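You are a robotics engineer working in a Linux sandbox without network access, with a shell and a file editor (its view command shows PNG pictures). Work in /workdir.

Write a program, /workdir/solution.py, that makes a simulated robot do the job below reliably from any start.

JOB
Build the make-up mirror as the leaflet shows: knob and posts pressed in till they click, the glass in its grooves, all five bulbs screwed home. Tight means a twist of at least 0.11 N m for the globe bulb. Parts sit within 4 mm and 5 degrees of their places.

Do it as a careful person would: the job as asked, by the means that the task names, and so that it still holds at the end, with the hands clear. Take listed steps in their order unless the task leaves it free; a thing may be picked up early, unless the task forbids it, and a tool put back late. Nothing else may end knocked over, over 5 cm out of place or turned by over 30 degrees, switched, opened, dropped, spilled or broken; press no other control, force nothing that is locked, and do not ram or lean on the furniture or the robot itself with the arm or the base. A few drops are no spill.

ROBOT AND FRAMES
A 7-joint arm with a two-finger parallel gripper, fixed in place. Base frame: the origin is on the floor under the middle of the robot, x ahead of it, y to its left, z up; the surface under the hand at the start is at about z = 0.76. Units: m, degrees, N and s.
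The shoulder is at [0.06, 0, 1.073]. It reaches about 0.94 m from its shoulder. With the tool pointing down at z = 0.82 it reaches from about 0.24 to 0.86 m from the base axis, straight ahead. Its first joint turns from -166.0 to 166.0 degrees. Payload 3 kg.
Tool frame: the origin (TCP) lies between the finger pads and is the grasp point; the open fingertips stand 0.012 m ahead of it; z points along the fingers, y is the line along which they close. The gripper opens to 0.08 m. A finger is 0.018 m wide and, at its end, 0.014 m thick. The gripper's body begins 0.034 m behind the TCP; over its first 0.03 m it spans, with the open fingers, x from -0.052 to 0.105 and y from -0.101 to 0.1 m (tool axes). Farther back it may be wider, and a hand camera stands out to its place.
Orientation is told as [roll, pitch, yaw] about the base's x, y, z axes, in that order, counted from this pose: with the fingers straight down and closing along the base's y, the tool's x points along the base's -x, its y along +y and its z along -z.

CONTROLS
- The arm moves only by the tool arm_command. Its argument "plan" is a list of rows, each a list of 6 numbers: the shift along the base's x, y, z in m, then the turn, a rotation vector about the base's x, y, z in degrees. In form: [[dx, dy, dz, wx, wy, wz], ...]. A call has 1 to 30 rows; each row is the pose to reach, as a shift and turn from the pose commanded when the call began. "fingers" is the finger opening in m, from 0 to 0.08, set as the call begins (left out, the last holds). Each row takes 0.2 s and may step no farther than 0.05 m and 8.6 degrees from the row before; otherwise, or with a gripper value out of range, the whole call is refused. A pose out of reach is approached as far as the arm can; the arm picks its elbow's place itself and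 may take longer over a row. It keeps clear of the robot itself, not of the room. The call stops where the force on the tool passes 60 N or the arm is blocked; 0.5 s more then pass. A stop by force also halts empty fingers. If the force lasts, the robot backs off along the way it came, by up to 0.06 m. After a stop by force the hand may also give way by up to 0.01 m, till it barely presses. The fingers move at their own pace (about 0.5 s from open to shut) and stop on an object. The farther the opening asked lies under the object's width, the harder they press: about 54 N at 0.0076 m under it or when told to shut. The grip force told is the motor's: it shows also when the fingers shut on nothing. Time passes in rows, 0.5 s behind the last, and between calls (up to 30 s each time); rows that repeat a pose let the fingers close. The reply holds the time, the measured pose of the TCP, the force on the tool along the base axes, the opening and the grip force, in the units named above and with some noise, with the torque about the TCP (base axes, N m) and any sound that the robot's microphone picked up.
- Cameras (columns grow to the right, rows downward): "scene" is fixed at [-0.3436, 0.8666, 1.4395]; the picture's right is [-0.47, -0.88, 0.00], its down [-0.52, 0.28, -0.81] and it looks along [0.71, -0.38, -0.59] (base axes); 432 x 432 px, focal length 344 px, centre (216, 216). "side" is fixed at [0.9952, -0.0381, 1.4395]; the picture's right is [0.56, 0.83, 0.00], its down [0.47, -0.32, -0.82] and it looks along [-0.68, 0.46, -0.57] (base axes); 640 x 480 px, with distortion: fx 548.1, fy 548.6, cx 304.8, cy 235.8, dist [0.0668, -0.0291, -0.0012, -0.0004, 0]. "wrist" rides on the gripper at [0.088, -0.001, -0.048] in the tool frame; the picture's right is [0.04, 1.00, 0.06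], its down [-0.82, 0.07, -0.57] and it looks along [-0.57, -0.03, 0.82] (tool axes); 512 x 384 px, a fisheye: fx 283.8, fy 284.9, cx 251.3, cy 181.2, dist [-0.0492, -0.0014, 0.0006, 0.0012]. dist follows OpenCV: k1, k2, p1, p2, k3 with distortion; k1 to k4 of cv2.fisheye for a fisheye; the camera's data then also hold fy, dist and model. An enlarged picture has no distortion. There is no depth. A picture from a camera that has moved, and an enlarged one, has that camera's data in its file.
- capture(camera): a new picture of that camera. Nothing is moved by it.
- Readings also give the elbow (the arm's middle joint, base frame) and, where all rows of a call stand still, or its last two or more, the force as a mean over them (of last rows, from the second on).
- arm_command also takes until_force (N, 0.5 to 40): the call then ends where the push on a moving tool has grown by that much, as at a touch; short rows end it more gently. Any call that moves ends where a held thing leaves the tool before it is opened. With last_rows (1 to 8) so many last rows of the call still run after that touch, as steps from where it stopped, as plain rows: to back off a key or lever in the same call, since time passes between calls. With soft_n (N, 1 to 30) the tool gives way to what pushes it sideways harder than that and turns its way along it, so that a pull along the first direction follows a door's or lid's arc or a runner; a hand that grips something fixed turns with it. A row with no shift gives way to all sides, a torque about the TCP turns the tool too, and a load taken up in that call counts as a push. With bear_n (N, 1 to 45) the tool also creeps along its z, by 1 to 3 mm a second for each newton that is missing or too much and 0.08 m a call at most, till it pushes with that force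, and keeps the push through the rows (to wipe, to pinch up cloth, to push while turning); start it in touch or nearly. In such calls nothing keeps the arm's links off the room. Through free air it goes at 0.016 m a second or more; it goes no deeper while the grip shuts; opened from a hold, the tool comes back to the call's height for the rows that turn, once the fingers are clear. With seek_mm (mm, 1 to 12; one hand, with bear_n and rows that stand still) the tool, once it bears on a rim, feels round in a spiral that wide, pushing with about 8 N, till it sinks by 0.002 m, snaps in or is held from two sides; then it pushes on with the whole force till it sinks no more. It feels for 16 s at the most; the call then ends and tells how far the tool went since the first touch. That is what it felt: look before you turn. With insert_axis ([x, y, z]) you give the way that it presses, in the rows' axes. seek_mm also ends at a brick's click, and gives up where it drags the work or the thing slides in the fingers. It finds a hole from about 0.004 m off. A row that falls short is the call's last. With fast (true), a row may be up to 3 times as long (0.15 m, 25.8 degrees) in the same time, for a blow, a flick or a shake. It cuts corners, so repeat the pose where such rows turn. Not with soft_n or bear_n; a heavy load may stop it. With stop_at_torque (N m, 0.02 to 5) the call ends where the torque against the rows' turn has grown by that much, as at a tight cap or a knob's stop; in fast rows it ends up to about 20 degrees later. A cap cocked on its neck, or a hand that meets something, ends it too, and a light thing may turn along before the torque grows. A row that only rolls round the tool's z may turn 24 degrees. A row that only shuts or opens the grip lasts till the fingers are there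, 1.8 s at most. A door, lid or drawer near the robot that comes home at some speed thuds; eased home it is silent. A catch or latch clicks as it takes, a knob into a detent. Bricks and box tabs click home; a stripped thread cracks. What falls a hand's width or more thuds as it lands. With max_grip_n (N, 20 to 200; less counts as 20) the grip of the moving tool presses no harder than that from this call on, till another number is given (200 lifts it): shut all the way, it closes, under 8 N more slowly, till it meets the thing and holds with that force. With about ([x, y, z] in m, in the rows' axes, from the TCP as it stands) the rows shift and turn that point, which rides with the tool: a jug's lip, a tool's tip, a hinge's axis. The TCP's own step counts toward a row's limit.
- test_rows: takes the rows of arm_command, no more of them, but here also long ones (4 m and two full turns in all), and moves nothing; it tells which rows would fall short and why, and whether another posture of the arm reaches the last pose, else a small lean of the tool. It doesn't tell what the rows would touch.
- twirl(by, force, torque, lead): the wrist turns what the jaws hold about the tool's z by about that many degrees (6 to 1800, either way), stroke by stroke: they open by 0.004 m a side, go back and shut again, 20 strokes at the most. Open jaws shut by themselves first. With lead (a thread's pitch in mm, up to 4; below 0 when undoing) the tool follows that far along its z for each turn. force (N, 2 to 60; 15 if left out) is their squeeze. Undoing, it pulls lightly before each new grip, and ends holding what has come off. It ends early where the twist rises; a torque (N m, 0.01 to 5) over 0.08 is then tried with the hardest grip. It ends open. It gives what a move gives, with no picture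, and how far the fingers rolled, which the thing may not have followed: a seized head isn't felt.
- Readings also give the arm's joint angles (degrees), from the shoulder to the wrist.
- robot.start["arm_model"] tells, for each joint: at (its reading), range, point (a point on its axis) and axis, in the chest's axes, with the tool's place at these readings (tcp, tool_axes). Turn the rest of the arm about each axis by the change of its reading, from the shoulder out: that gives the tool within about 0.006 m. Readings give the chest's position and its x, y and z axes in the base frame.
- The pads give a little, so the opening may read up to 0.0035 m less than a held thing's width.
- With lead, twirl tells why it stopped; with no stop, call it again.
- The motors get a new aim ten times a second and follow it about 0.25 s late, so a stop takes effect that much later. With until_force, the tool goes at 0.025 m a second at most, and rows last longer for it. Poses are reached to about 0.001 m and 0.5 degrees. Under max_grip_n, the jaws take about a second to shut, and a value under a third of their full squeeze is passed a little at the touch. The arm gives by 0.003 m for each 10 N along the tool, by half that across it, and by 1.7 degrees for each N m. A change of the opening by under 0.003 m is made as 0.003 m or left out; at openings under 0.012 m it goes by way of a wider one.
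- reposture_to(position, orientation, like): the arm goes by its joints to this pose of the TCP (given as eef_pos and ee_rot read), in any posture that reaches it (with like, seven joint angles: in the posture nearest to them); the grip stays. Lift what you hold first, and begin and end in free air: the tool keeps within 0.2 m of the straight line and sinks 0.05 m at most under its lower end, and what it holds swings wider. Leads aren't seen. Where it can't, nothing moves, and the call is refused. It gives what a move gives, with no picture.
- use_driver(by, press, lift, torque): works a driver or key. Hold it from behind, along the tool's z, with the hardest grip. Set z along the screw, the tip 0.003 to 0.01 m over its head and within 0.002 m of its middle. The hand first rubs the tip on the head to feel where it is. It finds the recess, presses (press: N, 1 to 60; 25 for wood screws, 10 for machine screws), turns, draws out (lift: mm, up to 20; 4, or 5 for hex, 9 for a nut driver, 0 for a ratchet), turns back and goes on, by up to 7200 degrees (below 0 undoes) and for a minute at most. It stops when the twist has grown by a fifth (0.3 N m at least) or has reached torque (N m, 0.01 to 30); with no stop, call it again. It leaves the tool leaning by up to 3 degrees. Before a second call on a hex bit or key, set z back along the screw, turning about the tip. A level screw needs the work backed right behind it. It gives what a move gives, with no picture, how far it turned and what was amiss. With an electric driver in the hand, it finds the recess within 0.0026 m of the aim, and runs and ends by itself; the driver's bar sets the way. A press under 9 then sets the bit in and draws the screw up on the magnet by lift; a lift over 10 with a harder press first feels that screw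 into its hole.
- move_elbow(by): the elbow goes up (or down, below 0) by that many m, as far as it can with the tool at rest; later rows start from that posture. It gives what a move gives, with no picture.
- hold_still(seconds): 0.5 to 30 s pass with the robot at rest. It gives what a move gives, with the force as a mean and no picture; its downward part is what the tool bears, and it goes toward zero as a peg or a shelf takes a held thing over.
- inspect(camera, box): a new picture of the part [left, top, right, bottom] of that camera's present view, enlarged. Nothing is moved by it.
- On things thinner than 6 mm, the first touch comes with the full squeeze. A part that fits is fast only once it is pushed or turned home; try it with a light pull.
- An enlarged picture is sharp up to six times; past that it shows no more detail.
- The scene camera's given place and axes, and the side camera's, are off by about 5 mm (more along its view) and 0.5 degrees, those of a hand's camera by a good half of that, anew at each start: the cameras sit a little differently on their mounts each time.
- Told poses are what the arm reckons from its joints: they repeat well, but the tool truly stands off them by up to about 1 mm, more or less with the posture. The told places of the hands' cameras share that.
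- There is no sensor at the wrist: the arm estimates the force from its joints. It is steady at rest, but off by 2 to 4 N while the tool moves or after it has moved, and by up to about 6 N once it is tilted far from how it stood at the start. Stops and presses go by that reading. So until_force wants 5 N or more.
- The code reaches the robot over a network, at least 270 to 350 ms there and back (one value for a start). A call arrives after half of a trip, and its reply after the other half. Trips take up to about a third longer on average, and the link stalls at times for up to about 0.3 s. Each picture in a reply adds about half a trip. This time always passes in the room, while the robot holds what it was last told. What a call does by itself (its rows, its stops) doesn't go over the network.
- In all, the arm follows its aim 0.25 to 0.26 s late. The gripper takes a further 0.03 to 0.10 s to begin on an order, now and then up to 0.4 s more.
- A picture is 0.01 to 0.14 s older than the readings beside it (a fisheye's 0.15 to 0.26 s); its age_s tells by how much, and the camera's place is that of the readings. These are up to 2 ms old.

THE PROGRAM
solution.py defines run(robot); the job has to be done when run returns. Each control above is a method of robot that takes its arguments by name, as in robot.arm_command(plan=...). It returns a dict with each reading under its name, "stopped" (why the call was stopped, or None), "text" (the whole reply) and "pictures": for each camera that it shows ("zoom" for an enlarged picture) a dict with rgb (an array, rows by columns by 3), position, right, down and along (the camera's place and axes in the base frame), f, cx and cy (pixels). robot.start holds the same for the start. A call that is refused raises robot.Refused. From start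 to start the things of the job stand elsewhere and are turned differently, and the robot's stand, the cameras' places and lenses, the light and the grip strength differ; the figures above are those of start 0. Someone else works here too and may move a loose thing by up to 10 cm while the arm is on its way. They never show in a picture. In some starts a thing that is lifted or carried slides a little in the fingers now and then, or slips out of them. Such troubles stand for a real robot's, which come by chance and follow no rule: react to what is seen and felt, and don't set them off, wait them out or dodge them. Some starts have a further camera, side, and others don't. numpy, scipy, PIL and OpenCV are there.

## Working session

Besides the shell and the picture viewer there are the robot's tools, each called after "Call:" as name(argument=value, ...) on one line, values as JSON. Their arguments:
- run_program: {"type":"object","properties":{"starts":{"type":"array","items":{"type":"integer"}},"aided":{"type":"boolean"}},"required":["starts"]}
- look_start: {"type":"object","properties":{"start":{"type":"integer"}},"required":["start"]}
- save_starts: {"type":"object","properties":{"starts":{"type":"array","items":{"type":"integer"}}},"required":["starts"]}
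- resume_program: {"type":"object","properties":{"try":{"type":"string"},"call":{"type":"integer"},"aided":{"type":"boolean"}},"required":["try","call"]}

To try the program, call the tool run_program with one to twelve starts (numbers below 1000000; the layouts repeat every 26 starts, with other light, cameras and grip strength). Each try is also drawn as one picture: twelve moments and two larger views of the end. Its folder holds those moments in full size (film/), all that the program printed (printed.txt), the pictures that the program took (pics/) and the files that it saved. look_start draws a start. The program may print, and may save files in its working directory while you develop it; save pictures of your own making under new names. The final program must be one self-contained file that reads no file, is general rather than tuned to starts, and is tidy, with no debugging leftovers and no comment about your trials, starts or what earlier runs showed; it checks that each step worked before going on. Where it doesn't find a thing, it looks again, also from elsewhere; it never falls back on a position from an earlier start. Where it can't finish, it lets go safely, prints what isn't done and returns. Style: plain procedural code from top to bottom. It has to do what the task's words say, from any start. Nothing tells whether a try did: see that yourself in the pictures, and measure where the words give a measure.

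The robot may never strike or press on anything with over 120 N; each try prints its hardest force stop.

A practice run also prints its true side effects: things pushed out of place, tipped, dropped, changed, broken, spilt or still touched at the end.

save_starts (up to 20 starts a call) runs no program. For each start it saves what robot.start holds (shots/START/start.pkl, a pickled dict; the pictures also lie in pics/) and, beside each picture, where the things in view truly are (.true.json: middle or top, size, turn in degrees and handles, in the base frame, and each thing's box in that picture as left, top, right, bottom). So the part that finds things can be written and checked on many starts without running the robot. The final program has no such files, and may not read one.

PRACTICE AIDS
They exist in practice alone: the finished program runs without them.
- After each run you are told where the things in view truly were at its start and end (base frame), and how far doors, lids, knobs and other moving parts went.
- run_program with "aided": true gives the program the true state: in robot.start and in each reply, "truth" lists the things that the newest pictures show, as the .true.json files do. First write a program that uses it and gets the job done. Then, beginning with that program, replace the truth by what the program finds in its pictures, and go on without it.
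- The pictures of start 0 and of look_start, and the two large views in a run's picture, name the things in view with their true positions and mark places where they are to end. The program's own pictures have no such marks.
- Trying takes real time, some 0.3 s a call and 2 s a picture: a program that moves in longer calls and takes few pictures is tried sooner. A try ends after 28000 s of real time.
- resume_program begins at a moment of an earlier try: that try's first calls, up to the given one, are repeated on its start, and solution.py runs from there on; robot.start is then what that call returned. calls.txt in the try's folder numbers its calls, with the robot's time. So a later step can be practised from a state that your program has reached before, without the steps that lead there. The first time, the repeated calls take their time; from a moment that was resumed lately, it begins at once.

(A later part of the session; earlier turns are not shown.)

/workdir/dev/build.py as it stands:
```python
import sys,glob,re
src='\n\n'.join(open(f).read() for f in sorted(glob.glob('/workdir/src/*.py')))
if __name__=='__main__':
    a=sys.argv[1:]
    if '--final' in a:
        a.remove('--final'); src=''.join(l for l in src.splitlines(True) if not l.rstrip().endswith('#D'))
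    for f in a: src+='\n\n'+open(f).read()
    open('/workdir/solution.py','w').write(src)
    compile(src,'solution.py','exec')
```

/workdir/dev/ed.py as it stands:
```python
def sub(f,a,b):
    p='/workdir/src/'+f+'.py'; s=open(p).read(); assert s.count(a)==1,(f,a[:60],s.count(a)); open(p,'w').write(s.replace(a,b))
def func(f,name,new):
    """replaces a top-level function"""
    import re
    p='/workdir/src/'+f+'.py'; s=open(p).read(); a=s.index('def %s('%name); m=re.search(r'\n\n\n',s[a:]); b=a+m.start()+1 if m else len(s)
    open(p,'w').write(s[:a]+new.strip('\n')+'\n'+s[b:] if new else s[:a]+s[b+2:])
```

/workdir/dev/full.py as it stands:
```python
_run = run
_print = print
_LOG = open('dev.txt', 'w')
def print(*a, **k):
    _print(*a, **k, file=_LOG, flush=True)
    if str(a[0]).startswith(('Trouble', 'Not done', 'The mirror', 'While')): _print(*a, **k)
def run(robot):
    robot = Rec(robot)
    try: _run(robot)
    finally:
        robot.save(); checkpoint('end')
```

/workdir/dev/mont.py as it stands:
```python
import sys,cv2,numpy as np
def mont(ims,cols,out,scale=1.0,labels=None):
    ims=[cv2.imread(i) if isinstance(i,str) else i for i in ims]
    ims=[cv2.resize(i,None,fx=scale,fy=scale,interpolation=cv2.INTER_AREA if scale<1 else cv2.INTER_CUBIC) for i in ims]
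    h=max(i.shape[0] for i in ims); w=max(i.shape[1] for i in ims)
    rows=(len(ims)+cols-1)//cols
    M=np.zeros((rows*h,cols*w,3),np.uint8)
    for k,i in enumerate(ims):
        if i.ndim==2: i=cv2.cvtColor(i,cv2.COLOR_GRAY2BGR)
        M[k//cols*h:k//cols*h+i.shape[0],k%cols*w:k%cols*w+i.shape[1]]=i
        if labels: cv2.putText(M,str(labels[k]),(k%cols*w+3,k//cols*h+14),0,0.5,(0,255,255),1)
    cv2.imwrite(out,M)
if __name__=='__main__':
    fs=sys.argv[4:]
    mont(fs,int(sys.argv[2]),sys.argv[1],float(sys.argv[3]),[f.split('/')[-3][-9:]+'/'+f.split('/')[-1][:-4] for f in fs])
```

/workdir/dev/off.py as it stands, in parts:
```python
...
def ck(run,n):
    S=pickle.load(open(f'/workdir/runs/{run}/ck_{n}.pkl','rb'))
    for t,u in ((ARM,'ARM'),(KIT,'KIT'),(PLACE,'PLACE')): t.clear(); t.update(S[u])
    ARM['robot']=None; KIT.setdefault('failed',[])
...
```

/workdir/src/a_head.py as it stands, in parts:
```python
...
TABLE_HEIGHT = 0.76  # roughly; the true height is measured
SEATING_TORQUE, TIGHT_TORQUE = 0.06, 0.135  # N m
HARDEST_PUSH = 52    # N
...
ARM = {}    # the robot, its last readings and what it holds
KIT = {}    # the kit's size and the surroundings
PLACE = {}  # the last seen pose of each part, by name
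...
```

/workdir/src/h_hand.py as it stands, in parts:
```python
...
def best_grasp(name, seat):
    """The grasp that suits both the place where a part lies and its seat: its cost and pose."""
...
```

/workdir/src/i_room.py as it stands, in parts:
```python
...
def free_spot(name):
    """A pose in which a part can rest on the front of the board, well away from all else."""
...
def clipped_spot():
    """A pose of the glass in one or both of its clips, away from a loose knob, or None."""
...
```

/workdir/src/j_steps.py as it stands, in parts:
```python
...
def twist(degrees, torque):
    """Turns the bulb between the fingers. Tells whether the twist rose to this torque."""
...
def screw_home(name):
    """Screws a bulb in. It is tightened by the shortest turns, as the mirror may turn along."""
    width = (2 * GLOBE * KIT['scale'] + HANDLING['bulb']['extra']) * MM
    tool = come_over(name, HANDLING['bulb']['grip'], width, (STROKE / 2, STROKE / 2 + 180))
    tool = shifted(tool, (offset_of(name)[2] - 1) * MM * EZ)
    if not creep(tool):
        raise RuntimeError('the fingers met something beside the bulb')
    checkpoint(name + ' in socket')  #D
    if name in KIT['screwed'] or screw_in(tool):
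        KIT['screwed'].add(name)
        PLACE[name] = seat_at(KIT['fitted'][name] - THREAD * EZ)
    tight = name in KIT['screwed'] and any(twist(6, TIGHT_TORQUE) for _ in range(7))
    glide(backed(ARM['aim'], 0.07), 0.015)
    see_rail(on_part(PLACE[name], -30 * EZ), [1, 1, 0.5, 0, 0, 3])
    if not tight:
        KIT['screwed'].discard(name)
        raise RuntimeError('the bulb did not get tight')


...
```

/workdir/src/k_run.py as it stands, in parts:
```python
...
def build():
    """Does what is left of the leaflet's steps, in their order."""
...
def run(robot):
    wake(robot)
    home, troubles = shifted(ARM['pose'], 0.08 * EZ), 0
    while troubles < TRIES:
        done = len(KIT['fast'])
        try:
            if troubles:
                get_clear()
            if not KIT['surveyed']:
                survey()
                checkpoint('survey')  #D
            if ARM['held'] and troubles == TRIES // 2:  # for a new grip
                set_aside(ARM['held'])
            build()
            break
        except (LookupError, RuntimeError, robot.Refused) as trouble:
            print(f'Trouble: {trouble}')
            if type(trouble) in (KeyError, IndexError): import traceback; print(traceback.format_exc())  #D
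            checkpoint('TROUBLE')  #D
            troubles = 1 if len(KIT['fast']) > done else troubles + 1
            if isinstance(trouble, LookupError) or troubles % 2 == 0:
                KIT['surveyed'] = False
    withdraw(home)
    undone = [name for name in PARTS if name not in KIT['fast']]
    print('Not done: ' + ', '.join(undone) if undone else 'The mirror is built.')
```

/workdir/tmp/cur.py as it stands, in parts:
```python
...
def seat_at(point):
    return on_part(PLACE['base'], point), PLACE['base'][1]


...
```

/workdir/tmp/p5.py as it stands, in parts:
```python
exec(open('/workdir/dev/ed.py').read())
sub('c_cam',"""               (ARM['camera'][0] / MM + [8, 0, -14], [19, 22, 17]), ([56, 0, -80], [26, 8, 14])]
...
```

Call:
resume_program(try="032_start9", call=329, aided=true)

```text
start 9: the program ran to its end; ended at 895 s after 10 calls; force stops 0; side effects: the hand isn't clear of mir bulb2; picture: runs/033_start9/film.png
truly, at the start (base frame, m): mirror base middle [0.403, 0.605, 0.788], turned -44.0 degrees; mirror glass middle [0.151, 0.712, 0.827], turned 175.0 degrees; bulb rail middle [0.489, 0.329, 0.786], turned -44.0 degrees; dimmer knob middle [0.149, 0.627, 0.777], turned 81.0 degrees; grooved post middle [0.301, 0.747, 0.844], turned 136.0 degrees; grooved post middle [0.55, 0.509, 0.844], turned 136.0 degrees; globe bulb middle [0.68, 0.315, 0.776], turned 49.0 degrees; globe bulb middle [0.58, 0.375, 0.782], turned 171.0 degrees; globe bulb middle [0.225, 0.569, 0.782], turned 100.0 degrees; globe bulb middle [0.728, 0.412, 0.781], turned -45.0 degrees; globe bulb middle [0.635, 0.507, 0.781], turned 60.0 degrees; face wash tube cap middle [0.748, 0.309, 0.796], turned 134.0 degrees
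truly, at the end (base frame, m): mirror base middle [0.33, 0.586, 0.788], turned -84.0 degrees; mirror glass middle [0.351, 0.588, 0.855], turned 96.0 degrees; bulb rail middle [0.35, 0.588, 0.935], turned 96.0 degrees; dimmer knob middle [0.301, 0.583, 0.805], turned 39.0 degrees; grooved post middle [0.342, 0.676, 0.852], turned 96.0 degrees; grooved post middle [0.36, 0.5, 0.852], turned 96.0 degrees; globe bulb middle [0.68, 0.315, 0.776], turned 49.0 degrees; globe bulb middle [0.58, 0.375, 0.782], turned 171.0 degrees; globe bulb middle [0.339, 0.699, 0.966], turned 91.0 degrees; globe bulb middle [0.728, 0.412, 0.781], turned -45.0 degrees; globe bulb middle [0.635, 0.507, 0.781], turned 60.0 degrees; teal work board middle [0.371, 0.571, 0.776], turned -44.0 degrees; make-up mirror leaflet middle [0.574, 0.87, 1.055], turned -40.0 degrees; upper vanity chest drawer middle [0.577, 0.873, 0.867], slid to 0.0 (shut 0.0, open 0.15); lower vanity chest drawer middle [0.577, 0.873, 0.796], slid to 0.0 (shut 0.0, open 0.15); vanity chest middle [0.596, 0.895, 0.947], turned 50.0 degrees
truly, parts that move: upper vanity chest drawer slides from 0 (shut) to 150 (open) mm: 0 at the start, 0 to 0 on the way, 0 at the end; lower vanity chest drawer slides from 0 (shut) to 150 (open) mm: 0 at the start, 0 to 0 on the way, 0 at the end
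resumed; pose off [-0.2 -0.2 -0.1]
0.07 the twist at the wrist rose to the torque asked for 0.0 2 803.2 -16.4 rail 136 rel 5 off [  0.  -1. -15.]
0.09 the twist at the wrist rose to the torque asked for 0.0 2 816.6 -12.7 rail 136 rel 0 off [ -0.  -1. -15.]
0.11 the twist at the wrist rose to the torque asked for 0.0 2 830.0 -8.2 rail 134 rel -3 off [  0.  -1. -15.]
0.135 the twist at the wrist rose to the torque asked for 0.0 2 844.1 -3.2 rail 128 rel -3 off [ -0.  -1. -15.]
0.16 the twist at the wrist rose to the torque asked for 0.0 2 857.9 1.3 rail 121 rel -2 off [ -1.  -1. -15.]
0.2 the twist at the wrist rose to the torque asked for 0.0 2 871.4 6.6 rail 116 rel -4 off [ -0.  -1. -15.]
0.25 None 6.0 1 877.3 12.4 rail 112 rel -5 off [  1.  -1. -15.]
0.3 None 6.0 1 883.2 18.1 rail 107 rel -5 off [ -0.  -1. -16.]
0.4 None 6.0 1 888.9 23.4 rail 101 rel -5 off [ -0.  -1. -15.]
0.6 None 6.0 1 894.6 29.4 rail 96 rel -5 off [ -2.  -2. -15.]
```

```bash
cd /workdir && cat > tmp/e.py <<'E'
exec(open('/workdir/dev/ed.py').read())
sub('a_head',"SEATING_TORQUE, TIGHT_TORQUE = 0.06, 0.135  # N m","SEATING_TORQUE, TIGHT_TORQUE = 0.06, 0.11  # N m")
sub('j_steps',"""    tight = name in KIT['screwed'] and any(twist(6, TIGHT_TORQUE) for _ in range(7))
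""","""    margins = [0.025] * 5 + [0.005] * 2
    tight = name in KIT['screwed'] and any(twist(6, TIGHT_TORQUE + margin) for margin in margins)
""")
E
python tmp/e.py; cat tmp/t7.py | head -60; cat src/d_parts.py | sed -n 150,228p; for r in runs/027_* runs/030_* runs/019_*; do echo -n "$r "; grep -m1 '== survey' $r/dev.txt $r/printed.txt 2>/dev/null | cut -d: -f3 | cut -d, -f1| tr '\n' ' '; done
```

```text
exec(open('/workdir/dev/off.py').read())
def set_aside(name):
    clipping = name == 'glass' and not between_clips() and (ARM['held'] or not KIT['clipped'])
    f=clips_pose() if clipping else free_spot(name); print('[%s %s %.0f]'%('clip' if clipping else 'aside',name,best_grasp(name,f)[0]),end=' '); PLACE[name]=f
    if name=='glass': KIT['clipped']=clipping
def put_in(name,point):
    print('%s %.0f;'%(name,best_grasp(name,seat_at(point))[0]),end=' '); PLACE[name],KIT['fitted'][name]=seat_at(point),point
def make_fast(name): KIT['fast'].add(name)
for n in map(int,sys.argv[1:]):
    st(n); KIT.update(fitted={'base':np.zeros(3)},fast={'base'},surveyed=True,clipped=False); t=time.time(); print(n,loc(PLACE['knob'],clips_pose()),end=': ')
    try: build()
    except RuntimeError as e: print(e)
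    print('%.0fs'%(time.time()-t),flush=True)
    way = unit(stem[:, :3] - eye)
    behind = (np.linalg.norm(np.cross(way, eye), axis=1) < GLOBE + 0.3) & (stem[:, :3] @ eye < 0)
    covered = (np.abs(globe[:, :3] @ side) < 10) & (globe[:, 2] < -11)
    return np.vstack([globe[~covered], stem[~behind]])


DRAWINGS = {'base': base_edges, 'knob': knob_edges, 'post': post_edges, 'glass': glass_edges,
            'rail': rail_edges, 'bulb': bulb_edges, 'clips': clips_edges}
SIZES = {'base': BASE, 'knob': KNOB, 'post': POST, 'glass': GLASS, 'rail': RAIL}


def kind_of(name):
    return name.split()[0]


def box_of(name, pose):
    """A part as a box: middle, axes and half sizes."""
    if kind_of(name) == 'bulb':
        return on_part(pose, -11 * EZ), pose[1], np.array([13, 13, 27]) * MM
    half = SIZES[kind_of(name)] * [1, 1, 0.5]
    return on_part(pose, half[2] * EZ), pose[1], half * KIT['scale'] * MM


def seat_at(point):
    return on_part(PLACE['base'], point), PLACE['base'][1]


def vacant(kind):
    """The seats for a kind of part that are still empty, as points of the base's drawing."""
    return [point for point in np.array(SEATS[kind])
            if not any(np.allclose(point, taken) for taken in KIT['fitted'].values())]


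def next_step():
    return next((kind for kind in SEATS if vacant(kind)), None)


def note_fitted(name, point):
    PLACE[name], KIT['fitted'][name] = seat_at(point), point


def loose_parts(kind=''):
    return [name for name in PARTS if name.startswith(kind) and name in PLACE and name not in KIT['fitted']]


def is_lying(name):
    return tilt_of(PLACE[name][1][:, 2]) > 30


def screens_but(*names):
    return [box_of(name, pose) for name, pose in PLACE.items()
            if name not in ('board', ARM['held'], *names)]


def box_skin(middle, half, spacing=4):
    points = grid(*(np.linspace(-h, h, int(2 * h / spacing) + 2) for h in half)).reshape(-1, 3)
    return middle + points[(np.abs(points) == half)[:, :2].any(1) | (points[:, 2] == half[2])]


def round_skin(middle, heights, radii):
    return np.vstack([ring(middle + z * EZ, np.interp(z, heights, radii), 20)[:, :3]
                      for z in np.linspace(heights[0], heights[-1], 2 + int(np.ptp(heights) / 3))])


@functools.cache
def skin_of(kind):
    """Points all over a part's surface."""
    if kind == 'board':
        return np.vstack([rectangle(-EZ, *BOARD[:2], 6)[:, :3], *(box_skin(*holder) for holder in HOLDERS)])
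    if kind == 'bulb':
        return round_skin(0 * EZ, [-38, -26, -25, -14, -9, -3, 3, 9, 14, 17],
                          [6, 6, 9, 10, 14.4, 16.8, 16.8, 14.4, 9.6, 3])
    if kind == 'knob':
        return round_skin(0 * EZ, [0, KNOB[2]], KNOB[:2])
    half = SIZES[kind] * [1, 1, 0.5]
    skin = [box_skin(half[2] * EZ, half, 5 if kind == 'rail' else 7)]
    if kind == 'rail':
        skin += [round_skin(socket, [-6, 0], [11, 11]) for socket in SOCKETS]
    return np.vstack(skin)
runs/027_start1  call 60 runs/027_start10  call 67 runs/027_start11  call 64 runs/027_start12  call 64 runs/027_start14  call 64 runs/027_start18  call 61 runs/027_start4  call 64 runs/027_start5  call 61 runs/027_start6  call 65 runs/027_start7  call 65 runs/027_start8  call 68 runs/027_start9  call 61 runs/030_start1  call 60 runs/030_start10  call 65 runs/030_start11  call 65 runs/030_start13  call 61 runs/030_start14  call 65 runs/030_start15  call 68 runs/030_start16  call 70 runs/030_start17  call 59 runs/030_start8  call 69 runs/030_start9  call 61 runs/019_start0  call 50 runs/019_start1  call 50 runs/019_start2  call 51 runs/019_start3  call 50 runs/019_start4  call 50 runs/019_start5  call 50 
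```

```bash
cd /workdir && cat > tmp/t7.py <<'E'
exec(open('/workdir/dev/off.py').read())
CK={0:('019',50),2:('019',51),3:('019',50),1:('030',60),4:('027',64),5:('027',61),6:('027',65),7:('027',65),8:('030',69),9:('030',61),10:('030',65),11:('030',65),12:('027',64),13:('030',61),14:('030',65),15:('030',68),16:('030',70),17:('030',59),18:('027',61)}
def set_aside(name):
    c = name == 'glass' and (ARM['held'] or not KIT['clipped']) and clipped_spot()
    f=c or free_spot(name); print('[%s %s %.0f]'%('clip' if c else 'aside',name,best_grasp(name,f)[0]),end=' '); PLACE[name]=f
    KIT['clipped']|=bool(c)
def put_in(name,point):
    print('%s %.0f;'%(name.replace(' ',''),best_grasp(name,seat_at(point))[0]),end=' '); PLACE[name],KIT['fitted'][name]=seat_at(point),point
def make_fast(name): KIT['fast'].add(name)
for n in map(int,sys.argv[1:]):
    ck('%s_start%d'%(CK[n][0],n),CK[n][1]); KIT.update(fitted={'base':np.zeros(3)},fast={'base'},surveyed=True,clipped=False); t=time.time(); print(n,end=': ')
    try: build()
    except RuntimeError as e: print(e)
    print('%.0fs'%(time.time()-t),flush=True)
E
export OMP_NUM_THREADS=1 OPENBLAS_NUM_THREADS=1; (timeout 560 python tmp/t7.py 16 13 15 0 2 > tmp/o1.txt 2>&1 & timeout 560 python tmp/t7.py 11 3 5 8 > tmp/o2.txt 2>&1; wait); cat tmp/o1.txt tmp/o2.txt
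```

```text
16: knob 5; post1 1; [aside bulb 1 5] [aside bulb 5 19] post2 3; glass 2; rail 3; bulb1 5; bulb2 6; bulb5 6; bulb4 5; bulb3 6; 462s
13: knob 5; post2 1; post1 1; glass 2; rail 5; bulb2 2; bulb1 5; bulb5 6; bulb3 6; bulb4 8; 92s
11: [clip glass 4] knob 5; [aside bulb 5 19] post2 1; post1 1; glass 2; rail 5; bulb1 2; bulb2 5; bulb5 5; bulb3 7; bulb4 5; 116s
3: knob 5; [aside bulb 3 10] post2 1; post1 1; glass 2; rail 4; bulb2 2; bulb1 5; bulb3 5; bulb5 4; bulb4 5; 111s
5: [clip glass 2] knob 5; post2 2; post1 1; glass 2; rail 3; bulb1 6; bulb4 7; bulb2 9; bulb3 9; bulb5 10; 67s
8: knob 9; post2 1; post1 1; glass 2; rail 6; bulb1 2; bulb4 5; bulb2 6; bulb3 7; bulb5 9; 123s
```

```bash
cd /workdir && for r in runs/027_* runs/030_*; do echo -n "${r#runs/}: "; grep '^Trouble' $r/dev.txt | sed 's/Trouble: //' | uniq -c | awk '{$1=$1};1' | tr '\n' ';' | cut -c1-260; echo; done; python dev/build.py dev/rec.py dev/full.py
```

```text
027_start1: 6 there is no clear way;

027_start10: 1 the bulb did not get tight;1 the mirror is not where it was;1 the fingers met something beside the bulb;1 the bulb is not to be seen in its seat;2 there is no room to grip the bulb;

027_start11: 1 the glass did not go all the way down;6 there is no room to grip the bulb;

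027_start12: 1 there is no clear way;

027_start14: 1 the rail is not to be seen in its seat;4 no rail is to be seen;

027_start18: 
027_start4: 1 the knob is not where it was;2 the knob did not go all the way down;

027_start5: 2 there is no clear way;1 the fingers met something beside the bulb;

027_start6: 1 the glass did not go all the way down;2 there is no room to grip the bulb;

027_start7: 1 the post stands too high;

027_start8: 6 there is no clear way;

027_start9: 1 the bulb did not get tight;1 the bulb is not to be seen in its seat;2 the bulb is not where it was;1 the bulb did not go into its socket;1 the mirror is not where it was;

030_start1: 
030_start10: 
030_start11: 
030_start13: 1 the arm was stopped on its way;4 no post is to be seen;

030_start14: 
030_start15: 
030_start16: 2 the arm was stopped on its way;3 the fingers met something beside the bulb;6 there is no room to grip the bulb;

030_start17: 
030_start8: 
030_start9: 
```

Call:
run_program(starts=[39,31,42,41,37,26,28,29,30,13], aided=true)

```text
start 39: the program ran to its end; ended at 2158 s after 782 calls; force stops 0; side effects: none; picture: runs/034_start39/film.png
truly, at the start (base frame, m): mirror base middle [0.22, 0.635, 0.79], turned -44.0 degrees; mirror glass middle [-0.029, 0.752, 0.83], turned 48.0 degrees; bulb rail middle [0.302, 0.357, 0.788], turned -44.0 degrees; dimmer knob middle [-0.003, 0.65, 0.78], turned 128.0 degrees; grooved post middle [0.118, 0.779, 0.847], turned 136.0 degrees; grooved post middle [0.366, 0.537, 0.847], turned -134.0 degrees; globe bulb middle [0.385, 0.334, 0.784], turned -159.0 degrees; globe bulb middle [0.367, 0.424, 0.801], turned -44.0 degrees; globe bulb middle [0.159, 0.529, 0.784], turned -7.0 degrees; globe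 bulb middle [0.5, 0.381, 0.784], turned 39.0 degrees; globe bulb middle [0.471, 0.544, 0.781], turned 120.0 degrees; teal work board middle [0.186, 0.601, 0.779], turned -44.0 degrees; remover pad middle [0.24, 0.697, 0.771], its own corners [[0.253, 0.72, 0.771], [0.217, 0.71, 0.771], [0.227, 0.675, 0.771], [0.262, 0.684, 0.771]], 100% lying open; make-up mirror leaflet middle [0.379, 0.887, 1.058], turned -39.0 degrees; face wash tube cap middle [0.578, 0.344, 0.796], turned 133.0 degrees
truly, at the end (base frame, m): mirror base middle [0.218, 0.643, 0.79], turned -72.0 degrees; mirror glass middle [0.238, 0.65, 0.858], turned -72.0 degrees; bulb rail middle [0.238, 0.648, 0.938], turned 108.0 degrees; dimmer knob middle [0.189, 0.633, 0.808], turned 40.0 degrees; grooved post middle [0.21, 0.734, 0.855], turned 107.0 degrees; grooved post middle [0.265, 0.564, 0.855], turned -72.0 degrees; globe bulb middle [0.255, 0.595, 0.97], turned -83.0 degrees; globe bulb middle [0.204, 0.756, 0.97], turned 7.0 degrees; globe bulb middle [0.221, 0.702, 0.97], turned -172.0 degrees; globe bulb middle [0.272, 0.541, 0.97], turned -180.0 degrees; globe bulb middle [0.238, 0.648, 0.97], turned 52.0 degrees
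truly, parts that move: upper vanity chest drawer slides from 0 (shut) to 150 (open) mm: 0 at the start, 0 to 0 on the way, 0 at the end; lower vanity chest drawer slides from 0 (shut) to 150 (open) mm: 0 at the start, 0 to 0 on the way, 0 at the end; swing mirror turns from -15 (shut) to 18 (open) degrees: 0 at the start, 0 to 0 on the way, 0 at the end
Trouble: the arm was stopped on its way
The mirror is built.

start 31: the program ran to its end; ended at 1964 s after 743 calls; force stops 0; side effects: none; picture: runs/034_start31/film.png
truly, at the start (base frame, m): mirror base middle [0.297, 0.646, 0.787], turned -44.0 degrees; mirror glass middle [0.032, 0.754, 0.827], turned -92.0 degrees; bulb rail middle [0.382, 0.363, 0.785], turned -44.0 degrees; dimmer knob middle [-0.002, 0.706, 0.776], turned 67.0 degrees; grooved post middle [0.194, 0.791, 0.845], turned 46.0 degrees; grooved post middle [0.446, 0.546, 0.845], turned 136.0 degrees; globe bulb middle [0.596, 0.246, 0.775], turned -119.0 degrees; globe bulb middle [0.458, 0.369, 0.781], turned -138.0 degrees; globe bulb middle [0.211, 0.564, 0.781], turned -42.0 degrees; globe bulb middle [0.525, 0.587, 0.775], turned 169.0 degrees; globe bulb middle [0.469, 0.664, 0.775], turned 118.0 degrees; teal work board middle [0.264, 0.611, 0.775], turned -44.0 degrees
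truly, at the end (base frame, m): mirror base middle [0.29, 0.639, 0.787], turned -44.0 degrees; mirror glass middle [0.305, 0.654, 0.856], turned -44.0 degrees; bulb rail middle [0.305, 0.654, 0.937], turned 136.0 degrees; dimmer knob middle [0.269, 0.617, 0.805], turned 79.0 degrees; grooved post middle [0.239, 0.716, 0.853], turned 136.0 degrees; grooved post middle [0.37, 0.592, 0.853], turned -44.0 degrees; globe bulb middle [0.263, 0.693, 0.97], turned -92.0 degrees; globe bulb middle [0.346, 0.614, 0.97], turned 176.0 degrees; globe bulb middle [0.222, 0.732, 0.97], turned 169.0 degrees; globe bulb middle [0.387, 0.575, 0.97], turned 44.0 degrees; globe bulb middle [0.305, 0.654, 0.97], turned -91.0 degrees; teal work board middle [0.257, 0.604, 0.775], turned -44.0 degrees
truly, parts that move: upper vanity chest drawer slides from 0 (shut) to 150 (open) mm: 0 at the start, 0 to 0 on the way, 0 at the end; lower vanity chest drawer slides from 0 (shut) to 150 (open) mm: 0 at the start, 0 to 0 on the way, 0 at the end; swing mirror turns from -15 (shut) to 18 (open) degrees: 0 at the start, 0 to 0 on the way, 0 at the end
The mirror is built.

start 42: the program ran to its end; ended at 1974 s after 677 calls; force stops 0; side effects: none; picture: runs/034_start42/film.png
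truly, at the start (base frame, m): mirror base middle [0.237, 0.574, 0.778], turned -49.0 degrees; mirror glass middle [-0.013, 0.729, 0.819], turned -49.0 degrees; bulb rail middle [0.298, 0.28, 0.776], turned -49.0 degrees; dimmer knob middle [-0.004, 0.591, 0.766], turned -31.0 degrees; grooved post middle [0.145, 0.732, 0.837], turned 131.0 degrees; grooved post middle [0.379, 0.46, 0.837], turned 131.0 degrees; globe bulb middle [0.425, 0.237, 0.776], turned -96.0 degrees; globe bulb middle [0.14, 0.481, 0.771], turned -98.0 degrees; globe bulb middle [0.32, 0.403, 0.788], turned -49.0 degrees; globe bulb middle [0.619, 0.373, 0.766], turned 169.0 degrees; globe bulb middle [0.404, 0.561, 0.766], turned -178.0 degrees; teal work board middle [0.2, 0.542, 0.766], turned -49.0 degrees
truly, at the end (base frame, m): mirror base middle [0.233, 0.576, 0.778], turned -58.0 degrees; mirror glass middle [0.251, 0.588, 0.848], turned -57.0 degrees; bulb rail middle [0.251, 0.587, 0.931], turned 122.0 degrees; dimmer knob middle [0.207, 0.559, 0.796], turned -10.0 degrees; grooved post middle [0.3, 0.509, 0.845], turned 122.0 degrees; grooved post middle [0.203, 0.665, 0.845], turned 122.0 degrees; globe bulb middle [0.282, 0.538, 0.964], turned -123.0 degrees; globe bulb middle [0.251, 0.587, 0.964], turned 160.0 degrees; globe bulb middle [0.189, 0.686, 0.964], turned 159.0 degrees; globe bulb middle [0.313, 0.489, 0.964], turned -145.0 degrees; globe bulb middle [0.22, 0.636, 0.964], turned 73.0 degrees; teal work board middle [0.2, 0.543, 0.766], turned -49.0 degrees
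truly, parts that move: upper vanity chest drawer slides from 0 (shut) to 150 (open) mm: 0 at the start, 0 to 0 on the way, 0 at the end; swing mirror turns from -15 (shut) to 18 (open) degrees: 0 at the start, 0 to 0 on the way, 0 at the end; lower vanity chest drawer slides from 0 (shut) to 150 (open) mm: 0 at the start, 0 to 0 on the way, 0 at the end
Trouble: the fingers met something beside the bulb
Trouble: the fingers met something beside the bulb
The mirror is built.

start 41: the program ran to its end; ended at 1780 s after 607 calls; force stops 0; side effects: none; picture: runs/034_start41/film.png
truly, at the start (base frame, m): mirror base middle [0.257, 0.508, 0.794], turned -40.0 degrees; mirror glass middle [0.001, 0.598, 0.834], turned -149.0 degrees; bulb rail middle [0.359, 0.239, 0.793], turned -40.0 degrees; dimmer knob middle [0.087, 0.44, 0.784], turned -150.0 degrees; grooved post middle [0.146, 0.642, 0.851], turned 140.0 degrees; grooved post middle [0.408, 0.422, 0.851], turned 142.0 degrees; globe bulb middle [0.544, 0.208, 0.783], turned -171.0 degrees; globe bulb middle [0.47, 0.206, 0.789], turned -127.0 degrees; globe bulb middle [0.218, 0.404, 0.789], turned -33.0 degrees; globe bulb middle [0.567, 0.337, 0.789], turned 96.0 degrees; globe bulb middle [0.527, 0.427, 0.785], turned -57.0 degrees; face wash tube cap middle [0.633, 0.239, 0.801], turned 138.0 degrees; face wash tube middle [0.688, 0.299, 0.786], turned 138.0 degrees
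truly, at the end (base frame, m): mirror base middle [0.257, 0.507, 0.794], turned -64.0 degrees; mirror glass middle [0.275, 0.516, 0.862], turned 116.0 degrees; bulb rail middle [0.274, 0.516, 0.941], turned 116.0 degrees; dimmer knob middle [0.23, 0.494, 0.812], turned -160.0 degrees; grooved post middle [0.236, 0.595, 0.858], turned 117.0 degrees; grooved post middle [0.314, 0.437, 0.858], turned -64.0 degrees; globe bulb middle [0.274, 0.516, 0.972], turned 134.0 degrees; globe bulb middle [0.25, 0.566, 0.972], turned -150.0 degrees; globe bulb middle [0.324, 0.417, 0.972], turned 113.0 degrees; globe bulb middle [0.299, 0.466, 0.972], turned -161.0 degrees; globe bulb middle [0.225, 0.615, 0.972], turned 131.0 degrees; face wash tube cap middle [0.633, 0.239, 0.801], turned 138.0 degrees
truly, parts that move: upper vanity chest drawer slides from 0 (shut) to 150 (open) mm: 0 at the start, 0 to 0 on the way, 0 at the end; lower vanity chest drawer slides from 0 (shut) to 150 (open) mm: 0 at the start, 0 to 0 on the way, 0 at the end; swing mirror turns from -15 (shut) to 18 (open) degrees: 0 at the start, 0 to 0 on the way, 0 at the end
The mirror is built.

start 37: the program ran to its end; ended at 2159 s after 723 calls; force stops 0; side effects: none; picture: runs/034_start37/film.png
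truly, at the start (base frame, m): mirror base middle [0.318, 0.537, 0.778], turned -43.0 degrees; mirror glass middle [0.04, 0.656, 0.819], turned 26.0 degrees; bulb rail middle [0.41, 0.251, 0.776], turned -43.0 degrees; dimmer knob middle [0.079, 0.707, 0.767], turned 65.0 degrees; grooved post middle [0.209, 0.683, 0.837], turned 137.0 degrees; grooved post middle [0.471, 0.439, 0.837], turned 137.0 degrees; globe bulb middle [0.46, 0.093, 0.766], turned -113.0 degrees; globe bulb middle [0.475, 0.322, 0.789], turned -43.0 degrees; globe bulb middle [0.217, 0.431, 0.772], turned -131.0 degrees; globe bulb middle [0.536, 0.348, 0.772], turned 130.0 degrees; globe bulb middle [0.369, 0.677, 0.766], turned -179.0 degrees
truly, at the end (base frame, m): mirror base middle [0.318, 0.538, 0.778], turned -43.0 degrees; mirror glass middle [0.332, 0.554, 0.848], turned 137.0 degrees; bulb rail middle [0.332, 0.553, 0.931], turned -43.0 degrees; dimmer knob middle [0.297, 0.515, 0.796], turned -25.0 degrees; grooved post middle [0.4, 0.491, 0.845], turned 137.0 degrees; grooved post middle [0.265, 0.616, 0.845], turned 137.0 degrees; globe bulb middle [0.417, 0.474, 0.964], turned 154.0 degrees; globe bulb middle [0.247, 0.632, 0.964], turned -124.0 degrees; globe bulb middle [0.29, 0.593, 0.964], turned -23.0 degrees; globe bulb middle [0.374, 0.514, 0.964], turned 161.0 degrees; globe bulb middle [0.332, 0.553, 0.964], turned -141.0 degrees
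truly, parts that move: upper vanity chest drawer slides from 0 (shut) to 150 (open) mm: 0 at the start, 0 to 0 on the way, 0 at the end; swing mirror turns from -15 (shut) to 18 (open) degrees: 0 at the start, 0 to 0 on the way, 0 at the end; lower vanity chest drawer slides from 0 (shut) to 150 (open) mm: 0 at the start, 0 to 0 on the way, 0 at the end
The mirror is built.

start 26: the program ran to its end; ended at 1781 s after 605 calls; force stops 0; side effects: none; picture: runs/034_start26/film.png
truly, at the start (base frame, m): mirror base middle [0.34, 0.526, 0.786], turned -47.0 degrees; mirror glass middle [0.101, 0.667, 0.826], turned 51.0 degrees; bulb rail middle [0.412, 0.242, 0.784], turned -47.0 degrees; dimmer knob middle [0.164, 0.441, 0.775], turned 81.0 degrees; grooved post middle [0.243, 0.675, 0.843], turned -41.0 degrees; grooved post middle [0.483, 0.421, 0.843], turned 133.0 degrees; globe bulb middle [0.532, 0.252, 0.796], turned 168.0 degrees; globe bulb middle [0.559, 0.185, 0.776], turned 78.0 degrees; globe bulb middle [0.237, 0.358, 0.779], turned -91.0 degrees; globe bulb middle [0.555, 0.329, 0.779], turned 98.0 degrees; globe bulb middle [0.556, 0.414, 0.779], turned 153.0 degrees; face wash tube cap middle [0.692, 0.23, 0.792], turned 132.0 degrees; face wash tube middle [0.753, 0.284, 0.776], turned 132.0 degrees
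truly, at the end (base frame, m): mirror base middle [0.348, 0.538, 0.786], turned -71.0 degrees; mirror glass middle [0.368, 0.545, 0.854], turned 109.0 degrees; bulb rail middle [0.367, 0.544, 0.935], turned 109.0 degrees; dimmer knob middle [0.319, 0.528, 0.803], turned -4.0 degrees; grooved post middle [0.339, 0.629, 0.851], turned -71.0 degrees; grooved post middle [0.396, 0.459, 0.851], turned 108.0 degrees; globe bulb middle [0.331, 0.651, 0.967], turned 149.0 degrees; globe bulb middle [0.367, 0.544, 0.967], turned 129.0 degrees; globe bulb middle [0.349, 0.597, 0.967], turned -166.0 degrees; globe bulb middle [0.404, 0.436, 0.967], turned -73.0 degrees; globe bulb middle [0.385, 0.49, 0.967], turned -155.0 degrees; face wash tube cap middle [0.692, 0.23, 0.792], turned 132.0 degrees
truly, parts that move: upper vanity chest drawer slides from 0 (shut) to 150 (open) mm: 0 at the start, 0 to 0 on the way, 0 at the end; lower vanity chest drawer slides from 0 (shut) to 150 (open) mm: 0 at the start, 0 to 0 on the way, 0 at the end; swing mirror turns from -15 (shut) to 18 (open) degrees: 0 at the start, 0 to 0 on the way, 0 at the end
The mirror is built.

start 28: the program ran to its end; ended at 1978 s after 661 calls; force stops 0; side effects: none; picture: runs/034_start28/film.png
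truly, at the start (base frame, m): mirror base middle [0.329, 0.584, 0.788], turned -41.0 degrees; mirror glass middle [0.03, 0.705, 0.83], turned 6.0 degrees; bulb rail middle [0.431, 0.296, 0.786], turned -41.0 degrees; dimmer knob middle [0.154, 0.58, 0.777], turned -128.0 degrees; grooved post middle [0.214, 0.73, 0.848], turned 139.0 degrees; grooved post middle [0.488, 0.488, 0.848], turned 139.0 degrees; globe bulb middle [0.493, 0.309, 0.782], turned -160.0 degrees; globe bulb middle [0.495, 0.37, 0.799], turned -41.0 degrees; globe bulb middle [0.213, 0.486, 0.782], turned 125.0 degrees; globe bulb middle [0.585, 0.348, 0.789], turned -62.0 degrees; globe bulb middle [0.548, 0.558, 0.776], turned 136.0 degrees; teal work board middle [0.296, 0.546, 0.776], turned -41.0 degrees
truly, at the end (base frame, m): mirror base middle [0.329, 0.585, 0.788], turned -41.0 degrees; mirror glass middle [0.344, 0.602, 0.859], turned -41.0 degrees; bulb rail middle [0.344, 0.602, 0.944], turned -41.0 degrees; dimmer knob middle [0.308, 0.561, 0.806], turned -112.0 degrees; grooved post middle [0.273, 0.663, 0.856], turned 138.0 degrees; grooved post middle [0.414, 0.539, 0.856], turned 139.0 degrees; globe bulb middle [0.344, 0.602, 0.977], turned -142.0 degrees; globe bulb middle [0.255, 0.68, 0.977], turned 152.0 degrees; globe bulb middle [0.3, 0.641, 0.977], turned -16.0 degrees; globe bulb middle [0.433, 0.524, 0.977], turned -75.0 degrees; globe bulb middle [0.388, 0.563, 0.977], turned -52.0 degrees
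truly, parts that move: upper vanity chest drawer slides from 0 (shut) to 150 (open) mm: 0 at the start, 0 to 0 on the way, 0 at the end; lower vanity chest drawer slides from 0 (shut) to 150 (open) mm: 0 at the start, 0 to 0 on the way, 0 at the end; swing mirror turns from -15 (shut) to 18 (open) degrees: 0 at the start, 0 to 0 on the way, 0 at the end
Trouble: the fingers met something beside the bulb
The mirror is built.

start 29: the program ran to its end; ended at 1908 s after 636 calls; force stops 0; side effects: none; picture: runs/034_start29/film.png
truly, at the start (base frame, m): mirror base middle [0.242, 0.6, 0.784], turned -44.0 degrees; mirror glass middle [-0.003, 0.722, 0.824], turned -110.0 degrees; bulb rail middle [0.327, 0.321, 0.782], turned -44.0 degrees; dimmer knob middle [0.047, 0.624, 0.773], turned 16.0 degrees; grooved post middle [0.139, 0.744, 0.841], turned 136.0 degrees; grooved post middle [0.39, 0.502, 0.841], turned -44.0 degrees; globe bulb middle [0.501, 0.3, 0.776], turned -49.0 degrees; globe bulb middle [0.392, 0.389, 0.794], turned -44.0 degrees; globe bulb middle [0.095, 0.537, 0.778], turned -172.0 degrees; globe bulb middle [0.554, 0.355, 0.776], turned -71.0 degrees; globe bulb middle [0.41, 0.644, 0.772], turned 9.0 degrees; teal work board middle [0.209, 0.565, 0.773], turned -44.0 degrees
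truly, at the end (base frame, m): mirror base middle [0.241, 0.603, 0.784], turned -58.0 degrees; mirror glass middle [0.259, 0.614, 0.852], turned -57.0 degrees; bulb rail middle [0.259, 0.614, 0.933], turned -57.0 degrees; dimmer knob middle [0.216, 0.587, 0.802], turned -65.0 degrees; grooved post middle [0.211, 0.69, 0.849], turned 122.0 degrees; grooved post middle [0.307, 0.539, 0.849], turned -58.0 degrees; globe bulb middle [0.319, 0.519, 0.965], turned 118.0 degrees; globe bulb middle [0.198, 0.709, 0.965], turned -58.0 degrees; globe bulb middle [0.228, 0.661, 0.965], turned 137.0 degrees; globe bulb middle [0.289, 0.566, 0.965], turned 78.0 degrees; globe bulb middle [0.259, 0.614, 0.965], turned 87.0 degrees
truly, parts that move: upper vanity chest drawer slides from 0 (shut) to 150 (open) mm: 0 at the start, 0 to 0 on the way, 0 at the end; lower vanity chest drawer slides from 0 (shut) to 150 (open) mm: 0 at the start, 0 to 0 on the way, 0 at the end; swing mirror turns from -15 (shut) to 18 (open) degrees: 0 at the start, 0 to 0 on the way, 0 at the end
The mirror is built.

start 30: the program ran to its end; ended at 1982 s after 658 calls; force stops 0; side effects: none; picture: runs/034_start30/film.png
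truly, at the start (base frame, m): mirror base middle [0.683, 0.101, 0.791], turned -89.0 degrees; mirror glass middle [0.585, 0.392, 0.832], turned -179.0 degrees; bulb rail middle [0.54, -0.162, 0.789], turned -89.0 degrees; dimmer knob middle [0.626, 0.317, 0.78], turned 164.0 degrees; grooved post middle [0.713, 0.28, 0.85], turned 91.0 degrees; grooved post middle [0.717, -0.077, 0.85], turned 91.0 degrees; globe bulb middle [0.624, -0.204, 0.785], turned -174.0 degrees; globe bulb middle [0.497, 0.068, 0.785], turned -73.0 degrees; globe bulb middle [0.574, 0.074, 0.785], turned 141.0 degrees; globe bulb middle [0.678, -0.238, 0.785], turned 101.0 degrees; globe bulb middle [0.758, -0.129, 0.785], turned -90.0 degrees; teal work board middle [0.633, 0.101, 0.779], turned -89.0 degrees
truly, at the end (base frame, m): mirror base middle [0.68, 0.101, 0.791], turned -91.0 degrees; mirror glass middle [0.702, 0.101, 0.861], turned -91.0 degrees; bulb rail middle [0.701, 0.1, 0.943], turned 89.0 degrees; dimmer knob middle [0.649, 0.101, 0.809], turned -167.0 degrees; grooved post middle [0.702, 0.192, 0.857], turned 90.0 degrees; grooved post middle [0.701, 0.009, 0.857], turned 89.0 degrees; globe bulb middle [0.7, -0.016, 0.976], turned 84.0 degrees; globe bulb middle [0.702, 0.216, 0.976], turned 14.0 degrees; globe bulb middle [0.701, 0.158, 0.976], turned 4.0 degrees; globe bulb middle [0.7, 0.042, 0.976], turned -13.0 degrees; globe bulb middle [0.701, 0.1, 0.976], turned -10.0 degrees
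truly, parts that move: upper vanity chest drawer slides from 0 (shut) to 150 (open) mm: 0 at the start, 0 to 0 on the way, 0 at the end; swing mirror turns from -15 (shut) to 18 (open) degrees: 0 at the start, 0 to 0 on the way, 0 at the end; lower vanity chest drawer slides from 0 (shut) to 150 (open) mm: 0 at the start, 0 to 0 on the way, 0 at the end
The mirror is built.

start 13: the program ran to its end; ended at 2168 s after 758 calls; force stops 0; side effects: none; picture: runs/034_start13/film.png
truly, at the start (base frame, m): mirror base middle [0.22, 0.635, 0.79], turned -44.0 degrees; mirror glass middle [-0.028, 0.752, 0.83], turned 48.0 degrees; bulb rail middle [0.303, 0.357, 0.788], turned -44.0 degrees; dimmer knob middle [-0.003, 0.65, 0.78], turned 128.0 degrees; grooved post middle [0.119, 0.779, 0.847], turned 136.0 degrees; grooved post middle [0.366, 0.537, 0.847], turned -134.0 degrees; globe bulb middle [0.385, 0.334, 0.784], turned -159.0 degrees; globe bulb middle [0.367, 0.424, 0.801], turned -44.0 degrees; globe bulb middle [0.16, 0.529, 0.784], turned -7.0 degrees; globe bulb middle [0.501, 0.381, 0.784], turned 39.0 degrees; globe bulb middle [0.477, 0.547, 0.78], turned 129.0 degrees; teal work board middle [0.187, 0.601, 0.779], turned -44.0 degrees; remover pad middle [0.24, 0.697, 0.771], its own corners [[0.253, 0.72, 0.771], [0.218, 0.71, 0.771], [0.227, 0.675, 0.771], [0.263, 0.684, 0.771]], 100% lying open
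truly, at the end (base frame, m): mirror base middle [0.225, 0.635, 0.79], turned -43.0 degrees; mirror glass middle [0.238, 0.651, 0.858], turned 137.0 degrees; bulb rail middle [0.239, 0.65, 0.938], turned 137.0 degrees; dimmer knob middle [0.205, 0.613, 0.808], turned 68.0 degrees; grooved post middle [0.174, 0.711, 0.855], turned 137.0 degrees; grooved post middle [0.304, 0.59, 0.855], turned 137.0 degrees; globe bulb middle [0.28, 0.612, 0.97], turned -118.0 degrees; globe bulb middle [0.157, 0.726, 0.97], turned 28.0 degrees; globe bulb middle [0.198, 0.688, 0.97], turned -144.0 degrees; globe bulb middle [0.322, 0.573, 0.97], turned -163.0 degrees; globe bulb middle [0.239, 0.65, 0.97], turned 110.0 degrees
truly, parts that move: upper vanity chest drawer slides from 0 (shut) to 150 (open) mm: 0 at the start, 0 to 0 on the way, 0 at the end; lower vanity chest drawer slides from 0 (shut) to 150 (open) mm: 0 at the start, 0 to 0 on the way, 0 at the end; swing mirror turns from -15 (shut) to 18 (open) degrees: 0 at the start, 0 to 0 on the way, 0 at the end
The mirror is built.
```

```bash
cd /workdir; for s in 39 42 28; do echo "--- $s"; grep -B7 -A4 '^Trouble' runs/034_start$s/dev.txt | cut -c1-170; done
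```

```text
--- 39
     rock [-35.3 -36.3  -7.5] [ 1.  -0.6 -2.3]
     rock [-0.3  0.4  7. ] [  0.1   1.2 -19. ]
     rock [-34.9 -35.5  -3.1] [  0.3   1.2 -18.5]
     rock [-0.1  0.7  5.1] [ 0.8  0.5 -1.5]
   in hand post 1 (-0.9 -0.3 -0.3 | -0.1 0.3 -0.0) 0.86 truth-est [0.5 0.1 1.3] tilt 1/1
== post 1 held: call 272, t 639, real 1432
   seat: base (0.5 0.2 -0.1 | -0.0 0.0 0.1) 0.84
Trouble: the arm was stopped on its way
== TROUBLE: call 278, t 651, real 1448
   mirror (-0.5 -0.2 0.0 | -0.0 0.0 0.0) 0.59
g0.47 /0.32 r0.62 /0.52 p0.71 /0.30 b0.82 b0.81 b0.74 b0.73 b0.70 /0.45 == survey: call 325, t 723, real 1560
   grasp post 1 1.2 (150.0 -8.1 140.9 | 0.0 0.0 89.2)
--- 42
   offset bulb 2 (0.4 0.2 0.3 | -0.3 0.6 -0.0) 0.86 truth-est [-0.   0.1 -0.5] tilt 0/1
== bulb 2 fast: call 502, t 1403, real 2082
   grasp bulb 3 5.0 (373.3 214.6 11.0 | -10.0 -0.5 92.7)
   travel: share 0.83 ends 30.0 30.0, 5 stops
   locate bulb 3 (373.5 214.4 12.3 | -72.6 -3.6 95.2) change (-1.3 -0.1 0.3 | -0.1 2.3 0.2) 0.90
   grasp bulb 3 4.7 (373.5 214.4 12.3 | -10.0 -0.5 92.9)
   locate bulb 3 (373.6 214.3 12.2 | -72.0 -3.2 94.9) change (0.1 -0.1 -0.2 | 0.3 -0.7 -0.2) 0.89
Trouble: the fingers met something beside the bulb
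== TROUBLE: call 517, t 1439, real 2110
   grasp bulb 4 7.8 (387.8 -30.1 16.9 | 6.7 18.8 -19.6)
   locate bulb 4 (388.3 -30.9 17.7 | 31.3 90.3 -18.0) change (-0.9 -0.6 0.6 | -0.5 1.0 0.1) 0.87
   grasp bulb 4 7.8 (388.3 -30.9 17.7 | 9.8 28.3 -19.1)
--
   rail (0.2 0.8 0.1 | 0.0 0.0 -0.4) 0.93
   offset bulb 4 (0.5 0.2 0.7 | 7.2 11.0 0.0) 0.97 truth-est [-0.2 -2.  -1.2] tilt 0/13
== bulb 4 fast: call 592, t 1686, real 2362
   grasp bulb 3 7.3 (371.6 218.0 12.2 | 0.0 -0.0 63.2)
   locate bulb 3 (371.5 217.5 12.2 | -72.1 -4.0 95.4) change (-0.2 0.1 -0.4 | -0.0 0.1 -0.1) 0.90
   grasp bulb 3 7.3 (371.5 217.5 12.2 | 0.0 -0.0 63.2)
   locate bulb 3 (371.6 217.4 12.2 | -72.2 -3.8 95.0) change (-0.1 -0.1 -0.1 | 0.2 0.0 -0.2) 0.88
Trouble: the fingers met something beside the bulb
== TROUBLE: call 602, t 1712, real 2383
   grasp bulb 3 7.6 (371.6 217.4 12.2 | 0.0 -0.0 123.0)
   locate bulb 3 (372.0 217.9 12.4 | -72.9 -5.2 96.2) change (0.0 -0.5 0.5 | -1.0 0.8 0.4) 0.88
   grasp bulb 3 7.6 (372.0 217.9 12.4 | 0.0 -0.0 124.1)
--- 28
   rail (-0.5 -0.8 0.2 | 0.0 -0.0 0.2) 0.95
   offset bulb 4 (0.2 -0.2 0.6 | 0.6 0.5 -0.0) 0.85 truth-est [-0.6  0.8 -1.5] tilt 0/1
== bulb 4 fast: call 497, t 1373, real 2004
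   grasp bulb 5 5.4 (185.6 117.9 10.9 | 1.7 30.0 -3.2)
   locate bulb 5 (186.2 116.9 12.6 | 5.2 70.0 -2.4) change (-1.4 -0.9 1.2 | 1.0 0.6 0.2) 0.92
   grasp bulb 5 5.0 (186.2 116.9 12.6 | 2.2 29.9 -4.2)
   locate bulb 5 (186.0 117.5 11.7 | 4.0 71.5 -2.2) change (0.8 0.5 -0.5 | -0.9 1.4 -0.5) 0.86
Trouble: the fingers met something beside the bulb
== TROUBLE: call 506, t 1398, real 2028
   grasp bulb 5 9.1 (188.1 117.3 17.0 | 2.3 22.1 -31.5)
   locate bulb 5 (185.3 117.3 11.5 | 4.1 73.3 1.5) change (-0.0 -0.3 -0.7 | -0.0 1.9 3.7) 0.87
   grasp bulb 5 9.3 (187.5 117.0 16.8 | 2.3 22.2 -31.4)
```

```bash
cd /workdir && cat dev/calls.py | head -20; python dev/calls.py 034_start39 270-281 | cut -c1-330; sed -n '/== glass aside/,/== TROUBLE/p' runs/034_start39/dev.txt | grep -v '     rock ' | cut -c1-150
```

```text
import pickle,sys,numpy as np
np.set_printoptions(precision=1,suppress=True,linewidth=220)
st,log=pickle.load(open('/workdir/runs/%s/log.pkl'%sys.argv[1],'rb'))
log=[l for l in log if 'refused' not in l[2]]
for r in sys.argv[2:]:
    a,b=map(int,r.split('-'))
    for i in range(a-1,b):
        n,k,o=log[i]
        if 'eef_pos' in o: print(i+1,n[:9],{a:b for a,b in k.items() if a not in('plan','position','orientation','like')} or '',len(k.get('plan',[])),np.array(k['plan'][-1])*[1e3,1e3,1e3,1,1,1] if 'plan' in k else '','->',np.array(o['eef_pos'])*1000,o['ee_rot'],'F',o.get('ft_force'),'J',np.round(o['joint angles']).astype(int),o.get('heard') or '',str(o['stopped'] or '')[:70],'OUT' if 'out of reach' in o['text'] else '')
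270 arm_comma {'until_force': 8} 18 [ 0.  0. 26.  0.  0.  0.] -> [366.7 537.6 948.9] [0.6, -0.1, 136.0] F [0.8, 1.1, -2.8] J [ 61  20   0 110   0  50 -76]   
273 arm_comma  17 [-46.2  -8.9  -2.7   0.1  -1.2 -90.6] -> [319.6 528.7 946.4] [-0.7, -0.2, 45.8] F [0.8, 1.6, -2.6] J [ 75  16 -11 118   3  47  16]   
274 reposture  0  -> [319.5 529.1 946.3] [-0.7, -0.2, 45.3] F [0.3, 0.5, -2.0] J [ 66  16  -2 117   0  47  19]   
277 arm_comma  1 [ 0.   0.  22.9  0.   0.   0. ] -> [319.4 528.9 968.8] [-0.7, -0.1, 45.3] F [0.7, 1.4, -2.0] J [ 66  14  -2 117   0  50  19]   
278 arm_comma  3 [-21.4  60.4   0.1   0.1   0.1   0.1] -> [319.9 530.1 969.1] [-0.7, -0.2, 45.3] F [0.2, 1.0, -1.3] J [ 66  14  -2 116   0  50  19]  stopped in row 1: the held thing left the tool; the commanded pose is  
279 hold_stil {'seconds': 1} 0  -> [319.8 530.1 969. ] [-0.7, -0.2, 45.3] F [-0.1, 1.3, -2.0] J [ 66  14  -2 116   0  50  19]   
280 arm_comma {'fingers': 0.008, 'max_grip_n': 200} 1 [0. 0. 0. 0. 0. 0.] -> [319.8 530.1 969. ] [-0.7, -0.2, 45.3] F [-0.1, 1.1, -1.8] J [ 66  14  -2 116   0  50  19]   
281 arm_comma  15 [  64.2 -364.6  107.     7.5   -6.4    0.5] -> [ 383.3  165.  1076.3] [0.2, -9.8, 45.9] F [1.5, 0.9, -1.7] J [ 47 -42 -20 156 -13  54  -9]   
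== glass aside: call 213, t 464, real 1065
   grasp post 1 1.2 (175.7 30.8 141.2 | -0.3 0.3 -179.6)
   locate post 1 (175.0 29.7 0.4 | -0.4 0.4 90.4) change (-0.4 0.0 0.2 | 0.1 0.1 -0.0) 0.93
   grasp post 1 1.2 (175.9 30.6 141.4 | -0.4 0.4 -179.6)
   locate post 1 (175.2 29.8 0.5 | -0.4 0.3 90.4) change (0.1 -0.2 0.2 | -0.0 0.0 0.1) 0.71
   gripped 18.2 of 18.8 off [ 0.32 -0.51  0.15] [ 1.6 -0.2 -0.3]
   rocking [ 15.79 -15.32  -0.13] -0.3
   in hand post 1 (-0.5 0.9 -1.5 | 0.5 0.2 -0.1) 0.83 truth-est [ 0.6 -1.3  1.3] tilt 0/1
   grasp post 1 1.2 (175.4 32.0 149.9 | -0.3 0.6 -179.4)
   locate post 1 (175.2 29.7 9.3 | -0.7 0.3 90.6) change (-1.5 -1.3 0.3 | -0.4 0.4 0.0) 0.92
   grasp post 1 1.2 (175.8 31.4 150.3 | -0.7 0.3 -179.4)
   locate post 1 (175.5 29.9 9.1 | -0.6 0.1 90.6) change (0.2 -0.3 -0.2 | -0.1 -0.1 0.1) 0.73
   gripped 18.2 of 18.8 off [ 0.34 -0.22  0.07] [ 1.1  1.4 -1.3]
   rocking [ 15.84 -15.26  -0.05] -1.3
   in hand post 1 (-0.9 -0.3 -0.3 | -0.1 0.3 -0.0) 0.86 truth-est [0.5 0.1 1.3] tilt 1/1
== post 1 held: call 272, t 639, real 1432
   seat: base (0.5 0.2 -0.1 | -0.0 0.0 0.1) 0.84
Trouble: the arm was stopped on its way
== TROUBLE: call 278, t 651, real 1448
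```

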